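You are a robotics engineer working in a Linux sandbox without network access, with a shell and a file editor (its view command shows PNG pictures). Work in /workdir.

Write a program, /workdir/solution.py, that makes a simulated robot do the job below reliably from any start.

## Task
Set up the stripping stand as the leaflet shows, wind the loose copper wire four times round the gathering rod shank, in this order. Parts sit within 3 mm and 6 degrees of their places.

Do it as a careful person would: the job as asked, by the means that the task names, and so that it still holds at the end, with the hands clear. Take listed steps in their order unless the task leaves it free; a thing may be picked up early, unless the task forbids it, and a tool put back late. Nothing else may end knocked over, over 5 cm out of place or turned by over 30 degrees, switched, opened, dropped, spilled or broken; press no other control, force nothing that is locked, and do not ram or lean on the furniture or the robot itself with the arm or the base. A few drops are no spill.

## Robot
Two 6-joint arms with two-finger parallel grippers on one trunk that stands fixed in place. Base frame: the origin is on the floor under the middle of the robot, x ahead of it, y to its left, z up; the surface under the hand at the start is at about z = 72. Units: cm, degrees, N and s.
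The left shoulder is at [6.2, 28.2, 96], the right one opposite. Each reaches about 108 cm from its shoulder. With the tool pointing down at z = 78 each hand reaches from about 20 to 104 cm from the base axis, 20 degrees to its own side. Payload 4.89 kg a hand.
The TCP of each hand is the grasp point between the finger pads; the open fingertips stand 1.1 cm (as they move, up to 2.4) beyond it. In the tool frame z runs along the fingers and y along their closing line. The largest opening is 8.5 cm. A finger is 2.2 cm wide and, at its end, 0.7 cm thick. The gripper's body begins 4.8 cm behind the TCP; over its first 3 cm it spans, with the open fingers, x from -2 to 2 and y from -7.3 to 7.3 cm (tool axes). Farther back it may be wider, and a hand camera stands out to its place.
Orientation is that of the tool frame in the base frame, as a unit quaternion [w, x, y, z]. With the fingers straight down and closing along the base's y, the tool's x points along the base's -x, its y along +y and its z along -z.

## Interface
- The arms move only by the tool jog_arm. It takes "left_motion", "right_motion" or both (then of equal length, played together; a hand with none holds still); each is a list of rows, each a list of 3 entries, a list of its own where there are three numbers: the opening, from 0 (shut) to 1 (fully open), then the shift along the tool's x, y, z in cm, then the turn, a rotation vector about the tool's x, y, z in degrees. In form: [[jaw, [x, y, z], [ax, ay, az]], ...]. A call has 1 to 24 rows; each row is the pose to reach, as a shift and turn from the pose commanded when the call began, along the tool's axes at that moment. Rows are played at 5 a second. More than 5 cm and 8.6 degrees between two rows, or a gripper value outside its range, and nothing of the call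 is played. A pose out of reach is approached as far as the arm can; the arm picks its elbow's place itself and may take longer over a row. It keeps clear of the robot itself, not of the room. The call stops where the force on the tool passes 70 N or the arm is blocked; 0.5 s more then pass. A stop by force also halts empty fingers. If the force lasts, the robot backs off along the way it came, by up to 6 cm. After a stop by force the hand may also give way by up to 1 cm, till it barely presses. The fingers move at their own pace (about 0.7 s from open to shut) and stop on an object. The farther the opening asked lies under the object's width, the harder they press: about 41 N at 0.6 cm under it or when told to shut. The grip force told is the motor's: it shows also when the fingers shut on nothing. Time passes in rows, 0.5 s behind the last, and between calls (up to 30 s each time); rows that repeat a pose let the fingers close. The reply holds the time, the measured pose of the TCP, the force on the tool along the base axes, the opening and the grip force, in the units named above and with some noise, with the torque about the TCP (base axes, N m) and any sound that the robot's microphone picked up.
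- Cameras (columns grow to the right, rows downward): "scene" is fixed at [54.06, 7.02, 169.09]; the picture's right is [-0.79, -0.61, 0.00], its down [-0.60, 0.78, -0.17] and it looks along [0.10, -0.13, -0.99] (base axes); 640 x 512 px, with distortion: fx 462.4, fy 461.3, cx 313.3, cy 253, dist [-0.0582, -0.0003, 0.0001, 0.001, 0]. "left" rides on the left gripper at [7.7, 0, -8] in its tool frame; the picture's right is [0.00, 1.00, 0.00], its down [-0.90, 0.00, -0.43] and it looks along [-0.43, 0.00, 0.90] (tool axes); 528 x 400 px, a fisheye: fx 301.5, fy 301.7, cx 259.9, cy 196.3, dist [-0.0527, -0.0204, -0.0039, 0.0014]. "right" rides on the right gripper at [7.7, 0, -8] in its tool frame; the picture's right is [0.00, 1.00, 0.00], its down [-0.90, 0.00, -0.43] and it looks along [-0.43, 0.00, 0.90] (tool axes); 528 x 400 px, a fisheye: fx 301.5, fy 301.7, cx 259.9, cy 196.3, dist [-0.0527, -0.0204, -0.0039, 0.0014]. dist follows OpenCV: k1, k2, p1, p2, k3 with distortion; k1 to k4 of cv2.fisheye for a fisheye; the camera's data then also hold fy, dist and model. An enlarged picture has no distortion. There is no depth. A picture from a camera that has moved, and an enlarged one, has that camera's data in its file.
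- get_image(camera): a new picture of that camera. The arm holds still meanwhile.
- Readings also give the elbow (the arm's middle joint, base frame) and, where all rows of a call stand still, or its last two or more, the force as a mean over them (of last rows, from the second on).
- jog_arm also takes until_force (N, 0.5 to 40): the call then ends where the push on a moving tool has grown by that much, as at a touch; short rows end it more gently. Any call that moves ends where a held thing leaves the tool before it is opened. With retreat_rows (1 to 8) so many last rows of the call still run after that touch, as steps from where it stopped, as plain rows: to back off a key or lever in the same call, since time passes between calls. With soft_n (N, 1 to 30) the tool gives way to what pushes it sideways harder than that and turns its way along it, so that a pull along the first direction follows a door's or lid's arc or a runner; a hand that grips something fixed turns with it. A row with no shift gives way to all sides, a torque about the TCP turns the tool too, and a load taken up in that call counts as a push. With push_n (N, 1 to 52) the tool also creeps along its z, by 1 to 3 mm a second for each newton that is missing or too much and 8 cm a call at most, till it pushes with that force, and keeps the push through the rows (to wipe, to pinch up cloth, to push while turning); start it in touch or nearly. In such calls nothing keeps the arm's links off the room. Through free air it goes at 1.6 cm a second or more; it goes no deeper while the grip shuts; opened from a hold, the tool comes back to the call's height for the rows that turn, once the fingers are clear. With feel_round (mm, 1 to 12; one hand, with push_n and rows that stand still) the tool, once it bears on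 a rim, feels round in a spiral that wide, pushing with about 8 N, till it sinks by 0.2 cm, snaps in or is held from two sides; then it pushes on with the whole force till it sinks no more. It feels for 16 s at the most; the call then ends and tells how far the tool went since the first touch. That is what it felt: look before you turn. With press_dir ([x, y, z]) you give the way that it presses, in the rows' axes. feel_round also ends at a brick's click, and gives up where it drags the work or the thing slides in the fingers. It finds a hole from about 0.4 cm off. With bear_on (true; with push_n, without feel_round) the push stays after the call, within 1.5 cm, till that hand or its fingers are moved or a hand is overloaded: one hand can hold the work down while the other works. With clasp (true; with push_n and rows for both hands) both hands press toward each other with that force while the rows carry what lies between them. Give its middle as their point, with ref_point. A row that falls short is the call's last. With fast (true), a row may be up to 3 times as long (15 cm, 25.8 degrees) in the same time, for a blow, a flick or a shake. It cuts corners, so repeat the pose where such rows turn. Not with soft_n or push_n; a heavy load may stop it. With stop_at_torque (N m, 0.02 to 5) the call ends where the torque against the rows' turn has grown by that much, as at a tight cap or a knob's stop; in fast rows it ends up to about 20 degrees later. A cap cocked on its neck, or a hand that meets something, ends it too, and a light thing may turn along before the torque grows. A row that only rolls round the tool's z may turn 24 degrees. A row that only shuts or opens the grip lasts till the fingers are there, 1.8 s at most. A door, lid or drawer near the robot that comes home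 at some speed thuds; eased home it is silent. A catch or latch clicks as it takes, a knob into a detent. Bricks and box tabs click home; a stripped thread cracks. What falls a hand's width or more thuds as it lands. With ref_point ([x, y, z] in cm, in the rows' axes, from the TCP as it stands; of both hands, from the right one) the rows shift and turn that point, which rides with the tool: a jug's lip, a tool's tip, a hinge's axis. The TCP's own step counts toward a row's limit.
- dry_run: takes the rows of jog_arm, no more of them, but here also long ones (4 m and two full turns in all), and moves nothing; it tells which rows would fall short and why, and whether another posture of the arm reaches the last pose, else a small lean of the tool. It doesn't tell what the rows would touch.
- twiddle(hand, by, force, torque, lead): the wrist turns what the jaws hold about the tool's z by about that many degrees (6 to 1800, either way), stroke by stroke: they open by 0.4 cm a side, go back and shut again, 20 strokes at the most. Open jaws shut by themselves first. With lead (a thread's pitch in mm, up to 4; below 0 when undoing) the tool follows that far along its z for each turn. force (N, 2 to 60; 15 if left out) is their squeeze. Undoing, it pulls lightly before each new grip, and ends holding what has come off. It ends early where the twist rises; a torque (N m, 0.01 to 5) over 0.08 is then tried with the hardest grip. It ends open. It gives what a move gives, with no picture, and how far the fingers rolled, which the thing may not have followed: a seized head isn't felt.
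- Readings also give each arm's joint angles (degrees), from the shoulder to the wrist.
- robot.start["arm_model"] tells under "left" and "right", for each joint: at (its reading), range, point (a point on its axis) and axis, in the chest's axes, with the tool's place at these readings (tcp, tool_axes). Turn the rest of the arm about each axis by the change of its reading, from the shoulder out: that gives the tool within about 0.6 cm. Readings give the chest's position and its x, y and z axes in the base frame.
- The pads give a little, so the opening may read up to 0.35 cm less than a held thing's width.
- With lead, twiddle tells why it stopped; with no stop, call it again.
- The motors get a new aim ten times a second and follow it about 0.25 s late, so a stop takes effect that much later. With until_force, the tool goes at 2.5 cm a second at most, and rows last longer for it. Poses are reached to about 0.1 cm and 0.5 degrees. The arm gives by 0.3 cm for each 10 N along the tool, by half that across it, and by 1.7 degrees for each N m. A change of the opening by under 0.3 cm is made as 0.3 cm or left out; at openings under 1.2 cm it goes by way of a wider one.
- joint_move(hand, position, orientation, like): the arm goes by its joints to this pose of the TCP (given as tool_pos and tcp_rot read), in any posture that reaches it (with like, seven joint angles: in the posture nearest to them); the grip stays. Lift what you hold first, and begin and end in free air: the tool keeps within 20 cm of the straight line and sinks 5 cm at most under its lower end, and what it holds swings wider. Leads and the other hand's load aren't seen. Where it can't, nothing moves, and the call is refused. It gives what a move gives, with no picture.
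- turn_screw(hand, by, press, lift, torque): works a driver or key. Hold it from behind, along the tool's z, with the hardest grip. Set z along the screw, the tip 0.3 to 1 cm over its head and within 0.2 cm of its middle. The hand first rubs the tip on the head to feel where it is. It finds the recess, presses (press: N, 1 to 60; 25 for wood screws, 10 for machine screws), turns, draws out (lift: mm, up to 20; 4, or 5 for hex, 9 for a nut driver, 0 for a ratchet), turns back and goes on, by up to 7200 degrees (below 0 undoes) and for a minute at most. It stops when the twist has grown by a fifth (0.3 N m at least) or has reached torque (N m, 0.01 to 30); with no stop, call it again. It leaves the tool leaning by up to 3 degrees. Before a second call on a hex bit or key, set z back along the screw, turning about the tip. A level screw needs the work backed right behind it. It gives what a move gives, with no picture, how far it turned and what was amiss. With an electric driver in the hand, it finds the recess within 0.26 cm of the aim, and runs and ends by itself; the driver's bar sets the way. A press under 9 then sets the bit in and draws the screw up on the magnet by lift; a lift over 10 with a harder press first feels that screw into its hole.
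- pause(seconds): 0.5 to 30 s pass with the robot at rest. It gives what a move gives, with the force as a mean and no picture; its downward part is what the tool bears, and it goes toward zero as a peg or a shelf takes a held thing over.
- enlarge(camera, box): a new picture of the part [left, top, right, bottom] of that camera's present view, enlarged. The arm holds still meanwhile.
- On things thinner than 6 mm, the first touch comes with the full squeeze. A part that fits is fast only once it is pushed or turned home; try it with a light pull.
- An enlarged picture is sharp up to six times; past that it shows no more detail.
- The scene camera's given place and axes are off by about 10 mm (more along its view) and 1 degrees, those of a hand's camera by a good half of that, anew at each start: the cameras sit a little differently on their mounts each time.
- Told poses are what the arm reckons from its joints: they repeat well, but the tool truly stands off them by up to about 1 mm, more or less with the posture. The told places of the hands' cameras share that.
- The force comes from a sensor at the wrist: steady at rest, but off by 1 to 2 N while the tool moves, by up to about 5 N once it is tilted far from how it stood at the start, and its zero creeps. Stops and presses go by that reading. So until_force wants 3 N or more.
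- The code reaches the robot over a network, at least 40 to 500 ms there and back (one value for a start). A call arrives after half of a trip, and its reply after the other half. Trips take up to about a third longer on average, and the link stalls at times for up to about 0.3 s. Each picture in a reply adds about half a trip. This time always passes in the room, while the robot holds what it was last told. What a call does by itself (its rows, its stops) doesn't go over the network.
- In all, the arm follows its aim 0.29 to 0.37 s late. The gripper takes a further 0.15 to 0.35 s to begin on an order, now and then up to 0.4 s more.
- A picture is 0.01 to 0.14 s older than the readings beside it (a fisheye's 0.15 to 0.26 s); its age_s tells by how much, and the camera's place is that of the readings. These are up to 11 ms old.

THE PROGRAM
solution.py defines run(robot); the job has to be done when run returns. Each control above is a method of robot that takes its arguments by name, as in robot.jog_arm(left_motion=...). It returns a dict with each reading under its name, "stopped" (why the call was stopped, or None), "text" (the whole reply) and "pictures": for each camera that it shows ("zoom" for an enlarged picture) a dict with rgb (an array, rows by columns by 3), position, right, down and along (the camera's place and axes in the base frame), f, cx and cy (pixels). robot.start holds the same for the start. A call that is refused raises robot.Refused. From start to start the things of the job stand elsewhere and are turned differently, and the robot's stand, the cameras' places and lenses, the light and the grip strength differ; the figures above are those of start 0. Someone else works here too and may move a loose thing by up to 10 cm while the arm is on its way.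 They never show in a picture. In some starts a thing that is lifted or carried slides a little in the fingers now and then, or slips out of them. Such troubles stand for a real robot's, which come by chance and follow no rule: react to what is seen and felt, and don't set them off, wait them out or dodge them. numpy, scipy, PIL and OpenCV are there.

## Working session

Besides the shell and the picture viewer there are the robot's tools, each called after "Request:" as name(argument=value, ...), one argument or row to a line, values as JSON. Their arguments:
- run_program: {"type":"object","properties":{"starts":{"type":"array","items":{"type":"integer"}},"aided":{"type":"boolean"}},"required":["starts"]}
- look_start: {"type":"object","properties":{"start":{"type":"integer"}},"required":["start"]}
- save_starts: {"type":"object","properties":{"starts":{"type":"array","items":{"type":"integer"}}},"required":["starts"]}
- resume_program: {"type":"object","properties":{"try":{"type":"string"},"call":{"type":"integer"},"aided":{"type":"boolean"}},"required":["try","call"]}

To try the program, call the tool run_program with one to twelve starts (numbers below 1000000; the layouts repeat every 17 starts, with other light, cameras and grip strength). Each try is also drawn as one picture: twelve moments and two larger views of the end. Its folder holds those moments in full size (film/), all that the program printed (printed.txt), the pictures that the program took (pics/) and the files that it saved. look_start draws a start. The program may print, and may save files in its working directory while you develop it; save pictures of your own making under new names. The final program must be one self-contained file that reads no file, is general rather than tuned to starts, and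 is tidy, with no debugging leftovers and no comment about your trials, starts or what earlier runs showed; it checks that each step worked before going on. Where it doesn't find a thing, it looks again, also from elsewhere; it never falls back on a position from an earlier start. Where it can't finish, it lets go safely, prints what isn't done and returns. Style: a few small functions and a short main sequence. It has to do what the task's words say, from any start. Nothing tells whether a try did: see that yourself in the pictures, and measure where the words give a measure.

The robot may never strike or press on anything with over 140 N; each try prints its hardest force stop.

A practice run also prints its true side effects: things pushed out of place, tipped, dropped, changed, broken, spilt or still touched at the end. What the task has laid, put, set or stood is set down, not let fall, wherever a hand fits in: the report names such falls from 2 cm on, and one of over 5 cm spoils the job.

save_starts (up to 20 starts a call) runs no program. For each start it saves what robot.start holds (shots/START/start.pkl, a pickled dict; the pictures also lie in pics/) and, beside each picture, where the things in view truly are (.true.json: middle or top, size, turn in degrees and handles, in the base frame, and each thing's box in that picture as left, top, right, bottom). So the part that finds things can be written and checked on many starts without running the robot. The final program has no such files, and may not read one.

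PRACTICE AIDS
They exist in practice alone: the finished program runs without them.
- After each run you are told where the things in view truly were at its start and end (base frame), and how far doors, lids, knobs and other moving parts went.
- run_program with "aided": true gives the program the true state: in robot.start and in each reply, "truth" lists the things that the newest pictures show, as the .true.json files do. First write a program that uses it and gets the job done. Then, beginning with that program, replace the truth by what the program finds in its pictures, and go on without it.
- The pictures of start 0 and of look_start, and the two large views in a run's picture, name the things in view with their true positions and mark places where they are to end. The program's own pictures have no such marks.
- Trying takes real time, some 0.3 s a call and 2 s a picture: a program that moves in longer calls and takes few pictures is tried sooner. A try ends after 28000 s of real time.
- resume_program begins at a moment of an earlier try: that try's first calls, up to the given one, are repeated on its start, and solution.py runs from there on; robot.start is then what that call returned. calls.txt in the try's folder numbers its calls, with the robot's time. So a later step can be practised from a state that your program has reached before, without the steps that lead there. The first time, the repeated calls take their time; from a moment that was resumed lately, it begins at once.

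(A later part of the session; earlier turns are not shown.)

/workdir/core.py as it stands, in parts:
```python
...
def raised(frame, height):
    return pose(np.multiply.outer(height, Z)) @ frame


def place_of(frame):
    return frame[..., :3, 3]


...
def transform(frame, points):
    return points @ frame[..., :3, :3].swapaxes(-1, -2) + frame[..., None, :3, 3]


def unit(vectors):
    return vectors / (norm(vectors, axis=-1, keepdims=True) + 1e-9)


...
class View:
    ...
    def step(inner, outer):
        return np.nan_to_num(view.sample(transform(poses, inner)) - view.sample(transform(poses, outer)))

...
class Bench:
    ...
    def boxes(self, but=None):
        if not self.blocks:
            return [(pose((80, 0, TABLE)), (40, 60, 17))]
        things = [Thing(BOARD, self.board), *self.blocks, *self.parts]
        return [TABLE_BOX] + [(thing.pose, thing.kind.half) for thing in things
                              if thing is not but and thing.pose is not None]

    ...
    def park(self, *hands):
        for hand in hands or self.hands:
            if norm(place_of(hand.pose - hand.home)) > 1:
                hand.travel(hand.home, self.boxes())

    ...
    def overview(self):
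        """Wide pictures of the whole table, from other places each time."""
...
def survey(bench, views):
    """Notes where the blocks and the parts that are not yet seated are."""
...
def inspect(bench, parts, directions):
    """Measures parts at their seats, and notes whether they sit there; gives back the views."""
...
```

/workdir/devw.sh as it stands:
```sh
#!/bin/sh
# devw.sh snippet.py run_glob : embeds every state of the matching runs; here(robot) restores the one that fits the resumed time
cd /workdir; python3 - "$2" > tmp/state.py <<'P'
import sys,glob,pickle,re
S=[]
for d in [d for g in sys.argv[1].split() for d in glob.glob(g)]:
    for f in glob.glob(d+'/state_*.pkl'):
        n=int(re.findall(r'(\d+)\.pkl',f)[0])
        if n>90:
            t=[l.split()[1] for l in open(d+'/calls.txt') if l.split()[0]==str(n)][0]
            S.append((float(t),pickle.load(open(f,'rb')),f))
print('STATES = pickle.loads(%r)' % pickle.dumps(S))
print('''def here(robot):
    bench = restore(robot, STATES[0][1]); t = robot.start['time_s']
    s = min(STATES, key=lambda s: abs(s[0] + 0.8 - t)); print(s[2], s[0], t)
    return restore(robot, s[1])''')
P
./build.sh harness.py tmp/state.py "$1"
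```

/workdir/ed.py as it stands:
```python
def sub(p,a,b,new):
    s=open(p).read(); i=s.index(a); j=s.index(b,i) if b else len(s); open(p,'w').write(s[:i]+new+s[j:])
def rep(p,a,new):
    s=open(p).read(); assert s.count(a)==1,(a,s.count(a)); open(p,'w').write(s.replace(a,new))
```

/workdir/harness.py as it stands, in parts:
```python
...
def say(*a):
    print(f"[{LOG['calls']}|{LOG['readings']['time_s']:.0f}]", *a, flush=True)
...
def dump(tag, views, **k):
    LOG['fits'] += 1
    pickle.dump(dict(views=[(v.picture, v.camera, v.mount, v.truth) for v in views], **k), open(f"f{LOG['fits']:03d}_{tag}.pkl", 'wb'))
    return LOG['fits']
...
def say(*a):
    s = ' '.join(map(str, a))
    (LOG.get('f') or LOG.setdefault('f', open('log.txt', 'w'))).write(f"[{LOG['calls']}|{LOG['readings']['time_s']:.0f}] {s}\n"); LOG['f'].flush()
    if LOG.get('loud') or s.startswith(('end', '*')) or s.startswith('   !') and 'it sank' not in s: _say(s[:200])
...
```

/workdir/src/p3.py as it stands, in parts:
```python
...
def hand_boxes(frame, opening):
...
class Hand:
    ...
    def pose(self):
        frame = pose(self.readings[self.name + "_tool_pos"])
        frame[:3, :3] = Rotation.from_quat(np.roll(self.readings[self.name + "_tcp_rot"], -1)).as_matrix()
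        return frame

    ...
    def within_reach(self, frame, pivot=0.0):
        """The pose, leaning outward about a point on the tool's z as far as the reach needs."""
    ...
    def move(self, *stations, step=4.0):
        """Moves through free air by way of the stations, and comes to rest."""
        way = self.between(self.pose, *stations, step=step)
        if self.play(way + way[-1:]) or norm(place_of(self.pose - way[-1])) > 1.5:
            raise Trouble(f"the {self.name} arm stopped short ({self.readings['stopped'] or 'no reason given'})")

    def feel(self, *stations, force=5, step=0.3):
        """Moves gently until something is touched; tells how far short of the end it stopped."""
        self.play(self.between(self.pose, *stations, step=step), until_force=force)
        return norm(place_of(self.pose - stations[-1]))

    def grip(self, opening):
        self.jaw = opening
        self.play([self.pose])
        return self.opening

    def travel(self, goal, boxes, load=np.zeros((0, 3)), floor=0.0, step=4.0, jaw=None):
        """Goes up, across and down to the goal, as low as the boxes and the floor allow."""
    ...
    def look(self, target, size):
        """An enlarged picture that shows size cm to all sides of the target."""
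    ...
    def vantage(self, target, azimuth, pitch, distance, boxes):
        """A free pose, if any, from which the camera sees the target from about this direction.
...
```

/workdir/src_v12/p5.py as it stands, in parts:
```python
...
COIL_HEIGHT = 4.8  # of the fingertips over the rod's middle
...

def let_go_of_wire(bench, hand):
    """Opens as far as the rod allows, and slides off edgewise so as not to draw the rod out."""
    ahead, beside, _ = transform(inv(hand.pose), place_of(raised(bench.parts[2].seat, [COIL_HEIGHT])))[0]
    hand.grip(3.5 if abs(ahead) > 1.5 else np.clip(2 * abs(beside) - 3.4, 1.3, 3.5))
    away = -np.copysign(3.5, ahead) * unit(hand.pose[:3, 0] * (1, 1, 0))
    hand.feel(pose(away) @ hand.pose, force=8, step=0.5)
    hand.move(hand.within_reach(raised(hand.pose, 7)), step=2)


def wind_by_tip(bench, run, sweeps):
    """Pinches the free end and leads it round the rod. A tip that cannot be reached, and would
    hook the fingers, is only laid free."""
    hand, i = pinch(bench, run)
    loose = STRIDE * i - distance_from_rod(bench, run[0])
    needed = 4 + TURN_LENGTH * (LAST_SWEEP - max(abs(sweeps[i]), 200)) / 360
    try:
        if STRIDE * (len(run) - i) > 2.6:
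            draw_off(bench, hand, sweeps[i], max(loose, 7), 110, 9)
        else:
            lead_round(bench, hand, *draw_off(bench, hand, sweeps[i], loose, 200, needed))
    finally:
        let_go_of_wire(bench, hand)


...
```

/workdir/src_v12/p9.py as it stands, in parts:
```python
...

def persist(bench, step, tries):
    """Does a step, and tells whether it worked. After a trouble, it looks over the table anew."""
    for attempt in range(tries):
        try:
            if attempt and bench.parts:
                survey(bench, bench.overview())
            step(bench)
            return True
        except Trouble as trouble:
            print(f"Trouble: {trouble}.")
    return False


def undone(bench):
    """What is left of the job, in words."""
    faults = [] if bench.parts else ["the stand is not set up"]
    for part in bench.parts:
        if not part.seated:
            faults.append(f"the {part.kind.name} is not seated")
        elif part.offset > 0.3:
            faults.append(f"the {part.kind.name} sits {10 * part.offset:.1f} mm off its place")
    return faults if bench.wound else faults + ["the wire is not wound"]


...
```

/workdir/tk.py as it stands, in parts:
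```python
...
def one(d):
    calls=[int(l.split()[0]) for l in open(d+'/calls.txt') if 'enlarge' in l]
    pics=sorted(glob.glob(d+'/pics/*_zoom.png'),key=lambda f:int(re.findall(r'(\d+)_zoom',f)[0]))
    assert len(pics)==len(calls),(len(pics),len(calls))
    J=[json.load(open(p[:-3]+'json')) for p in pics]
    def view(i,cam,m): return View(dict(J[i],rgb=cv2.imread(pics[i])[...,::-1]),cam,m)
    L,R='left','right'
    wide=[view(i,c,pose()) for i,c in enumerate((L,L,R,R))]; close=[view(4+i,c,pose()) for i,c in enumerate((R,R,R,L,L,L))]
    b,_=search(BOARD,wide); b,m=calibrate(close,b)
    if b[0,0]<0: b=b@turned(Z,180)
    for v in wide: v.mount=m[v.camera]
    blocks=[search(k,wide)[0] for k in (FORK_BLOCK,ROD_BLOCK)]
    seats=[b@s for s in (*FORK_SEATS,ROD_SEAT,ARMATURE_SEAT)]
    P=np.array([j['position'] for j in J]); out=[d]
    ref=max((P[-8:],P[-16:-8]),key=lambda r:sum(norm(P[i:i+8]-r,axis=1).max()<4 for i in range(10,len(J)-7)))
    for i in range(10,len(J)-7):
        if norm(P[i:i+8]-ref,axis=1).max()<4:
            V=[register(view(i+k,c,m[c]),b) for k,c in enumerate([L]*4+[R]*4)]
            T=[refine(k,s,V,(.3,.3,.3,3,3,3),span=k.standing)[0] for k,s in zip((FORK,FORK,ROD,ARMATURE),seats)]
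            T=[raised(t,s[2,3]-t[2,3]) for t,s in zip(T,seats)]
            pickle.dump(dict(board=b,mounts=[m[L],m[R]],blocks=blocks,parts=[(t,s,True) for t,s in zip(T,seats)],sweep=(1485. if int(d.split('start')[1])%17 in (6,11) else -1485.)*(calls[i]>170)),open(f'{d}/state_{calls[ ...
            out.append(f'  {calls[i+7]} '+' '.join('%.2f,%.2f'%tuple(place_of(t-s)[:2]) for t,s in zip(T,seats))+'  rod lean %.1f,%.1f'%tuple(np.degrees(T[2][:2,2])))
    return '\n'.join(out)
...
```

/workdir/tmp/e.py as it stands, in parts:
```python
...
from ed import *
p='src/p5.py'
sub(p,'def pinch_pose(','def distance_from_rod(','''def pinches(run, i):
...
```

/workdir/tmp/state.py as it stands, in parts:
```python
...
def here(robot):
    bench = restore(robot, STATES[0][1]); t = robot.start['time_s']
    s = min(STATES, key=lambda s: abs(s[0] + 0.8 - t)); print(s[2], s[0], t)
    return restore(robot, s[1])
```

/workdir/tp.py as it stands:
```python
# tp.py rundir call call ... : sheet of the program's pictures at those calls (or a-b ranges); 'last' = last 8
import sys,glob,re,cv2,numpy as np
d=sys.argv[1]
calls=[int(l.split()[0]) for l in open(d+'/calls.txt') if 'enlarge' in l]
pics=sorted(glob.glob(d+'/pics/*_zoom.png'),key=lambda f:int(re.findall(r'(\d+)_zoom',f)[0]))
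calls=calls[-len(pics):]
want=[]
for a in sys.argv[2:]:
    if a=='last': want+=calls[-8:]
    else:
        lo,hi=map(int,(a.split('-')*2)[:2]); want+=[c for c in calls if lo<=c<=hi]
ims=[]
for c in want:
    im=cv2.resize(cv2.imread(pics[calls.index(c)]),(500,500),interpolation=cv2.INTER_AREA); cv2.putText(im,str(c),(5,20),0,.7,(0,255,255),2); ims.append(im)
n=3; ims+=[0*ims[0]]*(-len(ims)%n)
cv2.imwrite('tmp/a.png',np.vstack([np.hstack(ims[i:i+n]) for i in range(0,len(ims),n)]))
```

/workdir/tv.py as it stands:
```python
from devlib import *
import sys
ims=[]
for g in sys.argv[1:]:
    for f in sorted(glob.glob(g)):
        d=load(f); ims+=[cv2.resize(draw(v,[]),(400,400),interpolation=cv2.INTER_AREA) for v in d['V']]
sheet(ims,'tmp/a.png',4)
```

View /workdir/tmp/a.png

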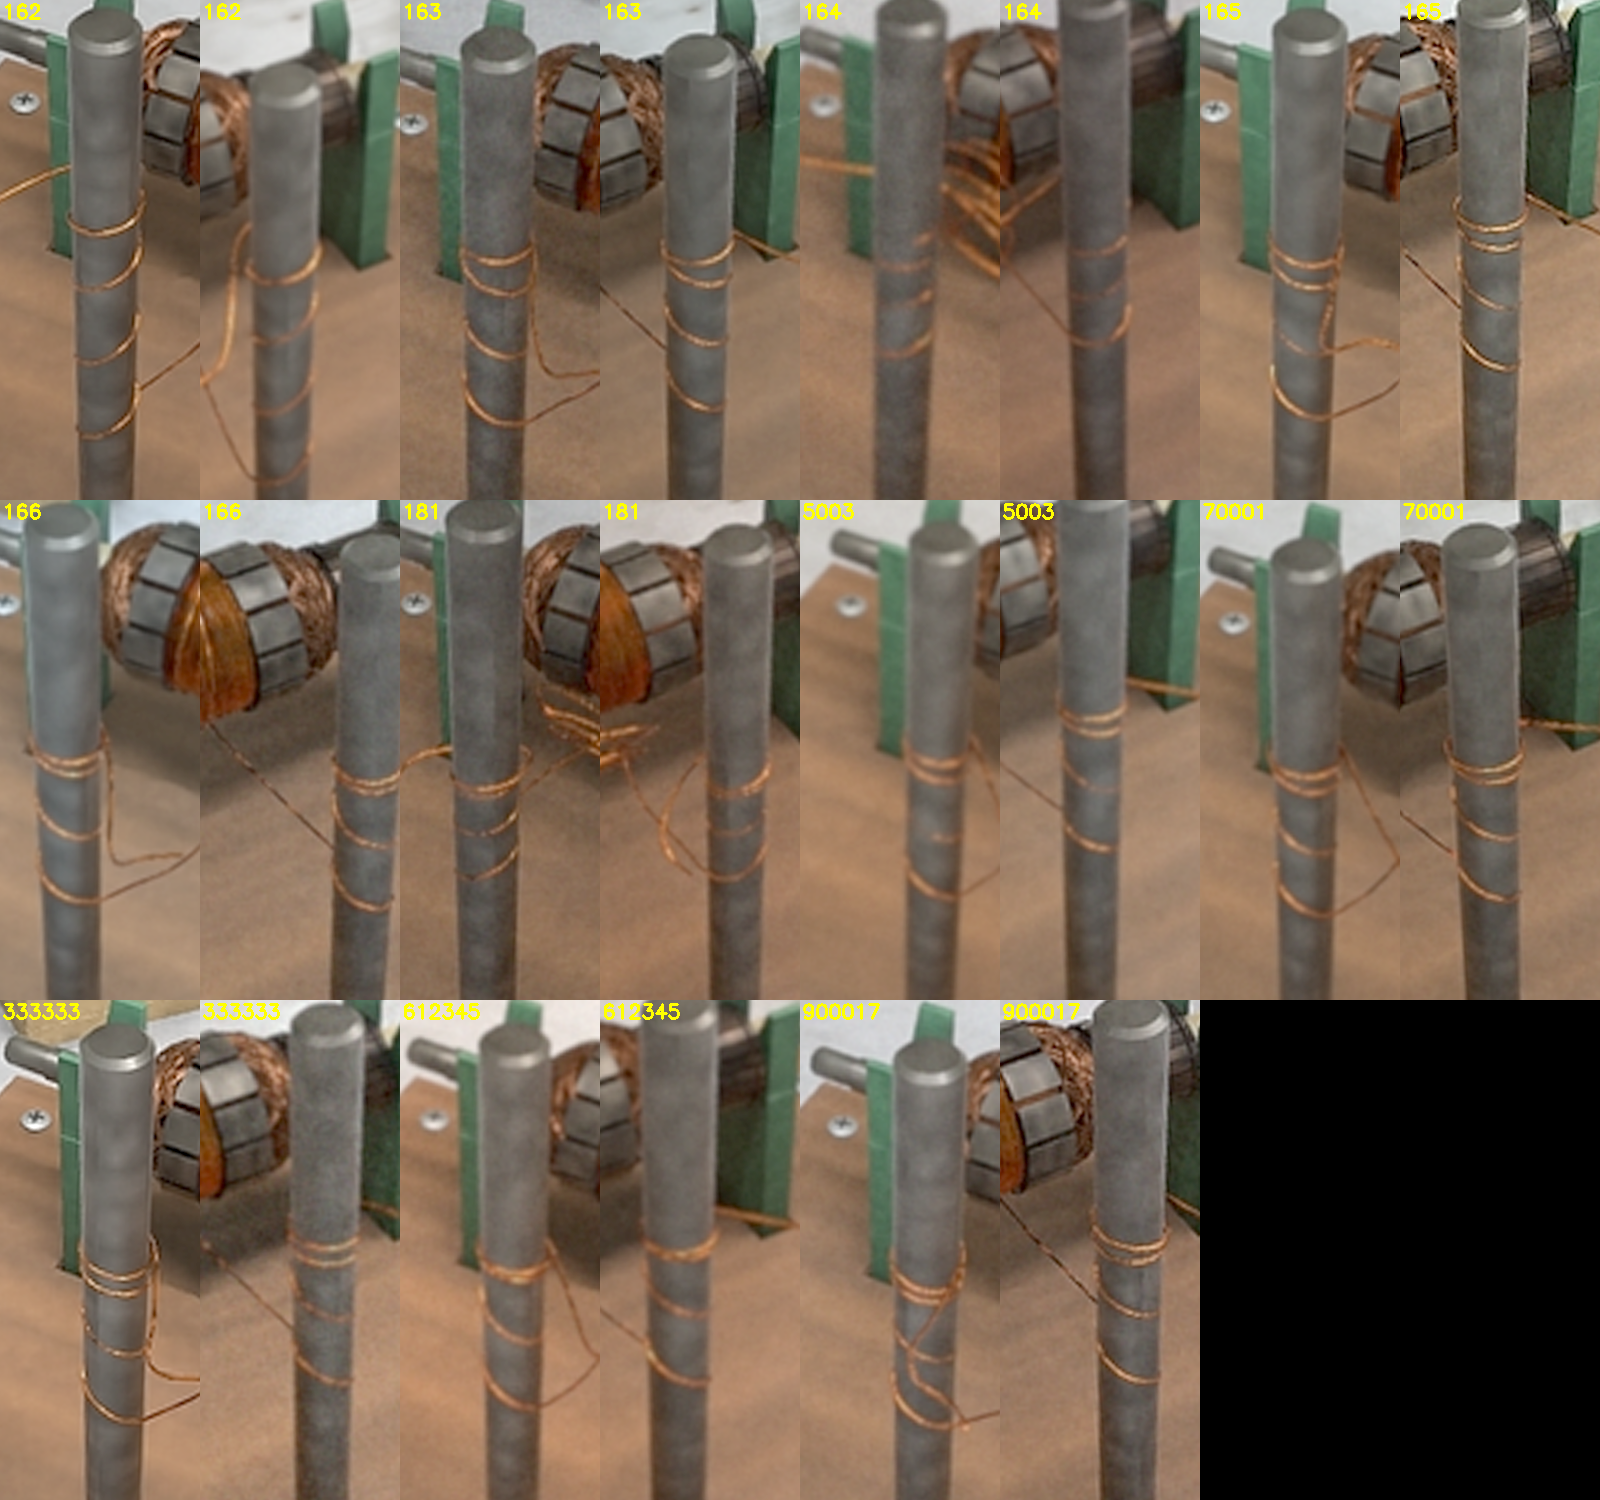

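```bash
cd /workdir; sed -n '168,176p;193,201p' runs/074_start176/calls.txt | tr '\n' ';'; python3 tp.py runs/074_start176 152 176 191 193 201 213
```

```text
168 471.2 s jog_arm;169 476.4 s jog_arm;170 480.1 s jog_arm;171 481.5 s jog_arm;172 483.3 s jog_arm;173 487.2 s jog_arm;174 491.8 s jog_arm;175 501.0 s jog_arm;176 501.1 s enlarge;193 603.9 s enlarge;194 612.4 s jog_arm;195 616.9 s jog_arm;196 618.5 s jog_arm;197 620.5 s jog_arm;198 622.3 s jog_arm;199 627.5 s jog_arm;200 628.6 s jog_arm;201 628.7 s enlarge;
```

View /workdir/tmp/a.png

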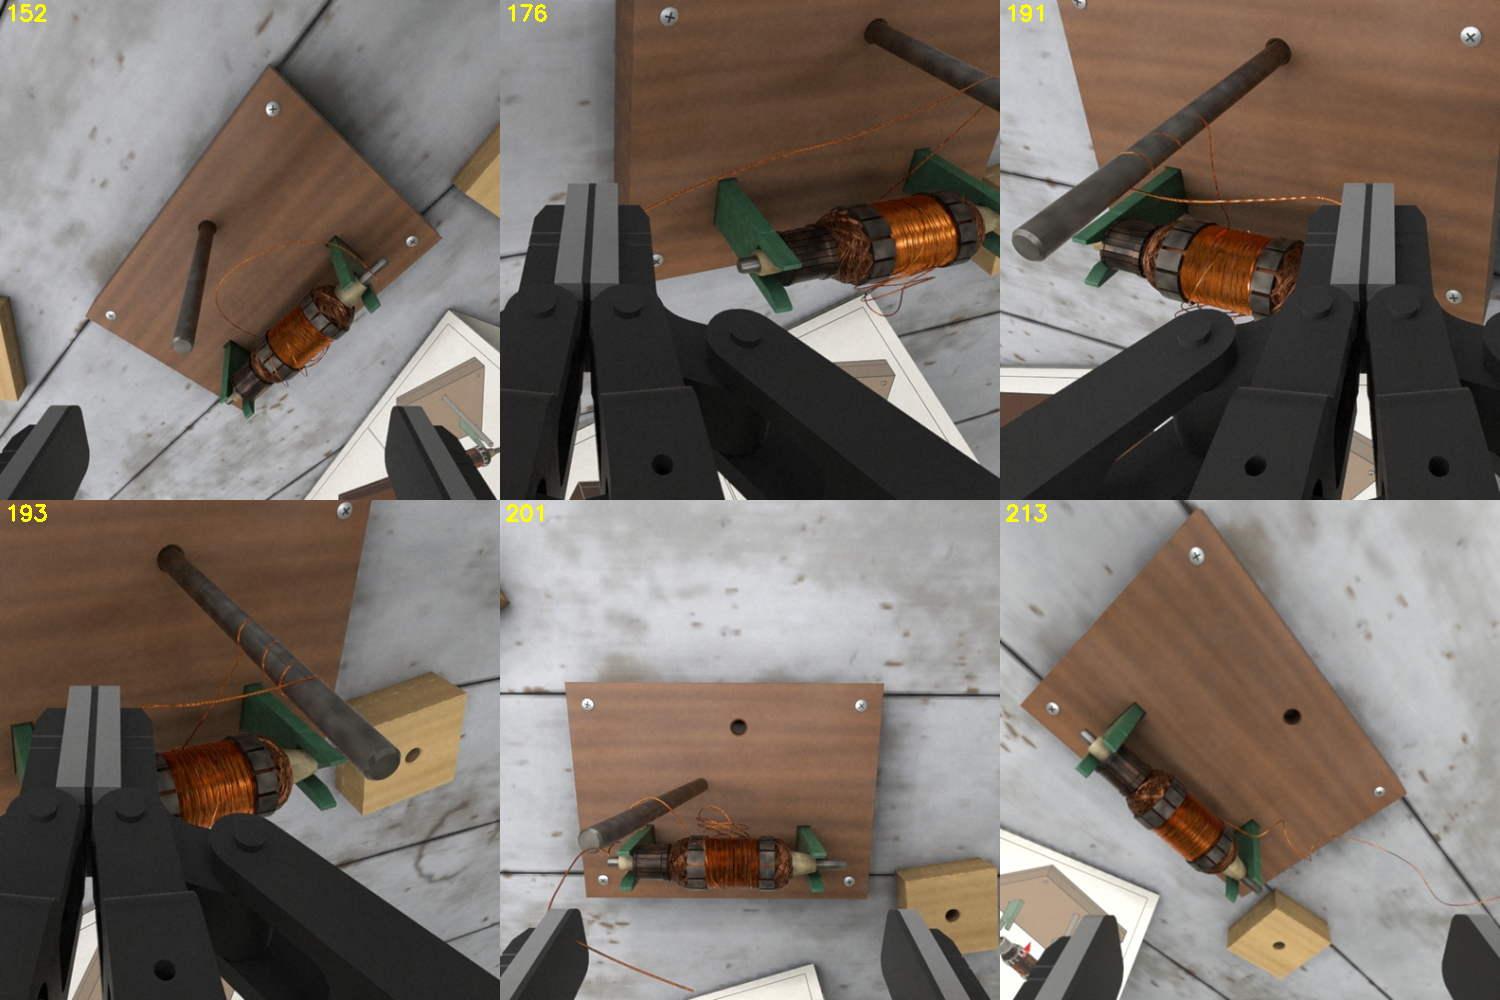

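```bash
cd /workdir && export OMP_NUM_THREADS=1 OPENBLAS_NUM_THREADS=1; python3 - <<'P'
from ed import *
rep('tk.py',"        if norm(P[i:i+8]-ref,axis=1).max()<4:\n","        if norm(P[i:i+8]-ref,axis=1).max()<4 and calls[i]<int(__import__('os').environ.get('UPTO',9999)):\n")
sub('src/p5.py','def let_go_of_wire(','def wind_by_tip(','''def let_go_of_wire(bench, hand):
    """Opens as far as the rod allows, and slides off edgewise till the wire's end is clear of the
    fingers. Rising any sooner could draw the rod out."""
    ahead, beside, _ = transform(inv(hand.pose), place_of(raised(bench.parts[2].seat, [COIL_HEIGHT])))[0]
    hand.grip(3.5 if abs(ahead) > 1.5 else np.clip(2 * abs(beside) - 3.4, 1.3, 3.5))
    away = -np.copysign(max(18 - abs(ahead), 3.5), ahead) * unit(hand.pose[:3, 0] * (1, 1, 0))
    hand.feel(hand.within_reach(pose(away) @ hand.pose), force=8, step=0.5)
    hand.move(hand.within_reach(raised(hand.pose, 7)), step=2)


''')
sub('src/p9.py','def persist(','def undone(','''def persist(bench, step, tries):
    """Does a step, and tells whether it worked. After a trouble, it looks over the table anew,
    unless the same trouble keeps coming."""
    troubles = []
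    while len(troubles) < tries and (len(troubles) < 5 or len(set(troubles[-5:])) > 1):
        try:
            if troubles and bench.parts:
                survey(bench, bench.overview())
            step(bench)
            return True
        except Trouble as trouble:
            troubles.append(str(trouble))
            print(f"Trouble: {trouble}.")
    return False


''')
P
UPTO=165 python3 tk.py runs/074_start176
cat > tmp/snip3.py <<'P'
def _run(robot):
    bench = here(robot); bench.sweep = 1485.; rod = bench.parts[2]; hand, w = bench.hands; V = []
    w.travel(w.vantage(hand.tip, -80, 40, 32, bench.boxes() + hand_boxes(hand.pose, 5)), bench.boxes(), jaw=8.5)
    play = hand.play
    def spy(poses, **k):
        for i in range(0, len(poses), 8):
            V.append(w.look(hand.tip + 2 * X, 7))
            if play(poses[i:i + 8], **k): return True
            say('*', (hand.tip - place_of(rod.seat)).round(1), hand.readings['left_wrist_force'])
    hand.play = spy
    try:
        let_go_of_wire(bench, hand)
    finally:
        del hand.play; V.append(w.look(hand.tip + 6 * X - 3 * Z, 12)); dump('steps', V)
    bench.park(w); inspect(bench, bench.parts, [(130, 62)]); bench.park()
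P
./devw.sh tmp/snip3.py 'runs/074_start176'
```

```text
runs/074_start176
  167 0.07,-0.01 0.09,-0.10 0.06,-0.00 -0.02,-0.01  rod lean 0.1,0.1
1251 main.py
```

Request:
resume_program(
  try="074_start176",
  call=195,
)

```text
start 176: the program ran to its end; ended at 665 s after 26 calls; force stops 0; side effects: none; picture: runs/075_start176/film.png
truly, at the start (base frame, cm): stand fork middle [59.1, -19.2, 77.2], turned -58.0 degrees; stand fork middle [61.7, -23.4, 77.2], turned -58.0 degrees; gathering rod middle [83.2, 17.9, 80.5], turned -80.0 degrees; scorched armature middle [67.5, 17.2, 73.8], turned 21.0 degrees; loose copper wire middle [67.5, 17.5, 73.9]; gathering rod shank top [83.2, 17.9, 80.5], turned -76.0 degrees; slotted block middle [60.4, -21.3, 73.1], turned -58.0 degrees; rod block middle [83.2, 17.9, 73.4], turned -80.0 degrees
truly, at the end (base frame, cm): stand fork middle [77.3, 5.9, 77.0], turned -90.0 degrees; stand fork middle [77.3, -6.0, 77.0], turned -90.0 degrees; gathering rod middle [69.0, 0.7, 80.6], turned -101.0 degrees; scorched armature middle [77.3, 0.2, 79.6], turned -90.0 degrees; loose copper wire middle [75.3, 0.3, 81.0]; gathering rod shank top [69.0, 0.7, 80.6], turned -52.0 degrees; slotted block middle [60.4, -21.2, 73.1], turned -58.0 degrees
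runs/074_start176/state_167.pkl 458.5 618.0
[5|626] * [-3.7 -1.   4.8] [0.5, -0.1, -0.1]
[7|628] * [-5.9  2.3  4.8] [0.5, -0.6, 0.0]
[9|631] * [-8.2  5.4  4.8] [0.5, -0.6, 0.0]
[11|634] * [-10.4   8.6   4.8] [0.4, -0.5, 0.3]
[13|636] * [-12.6  11.9   4.8] [0.3, -0.7, -0.3]
[15|637] * [-13.1  12.7   4.8] [0.5, -0.5, -0.2]
[17|639] * [-13.1  12.7  11.8] [0.1, 0.0, -0.7]
[25|660] * - 11,-1 9,-17 23,-24 -9,-29
[26|665] end real 806s pictures 10
```

```bash
cd /workdir && python3 tv.py 'runs/075_start176/f*steps.pkl'
```

```text
(no output)
```

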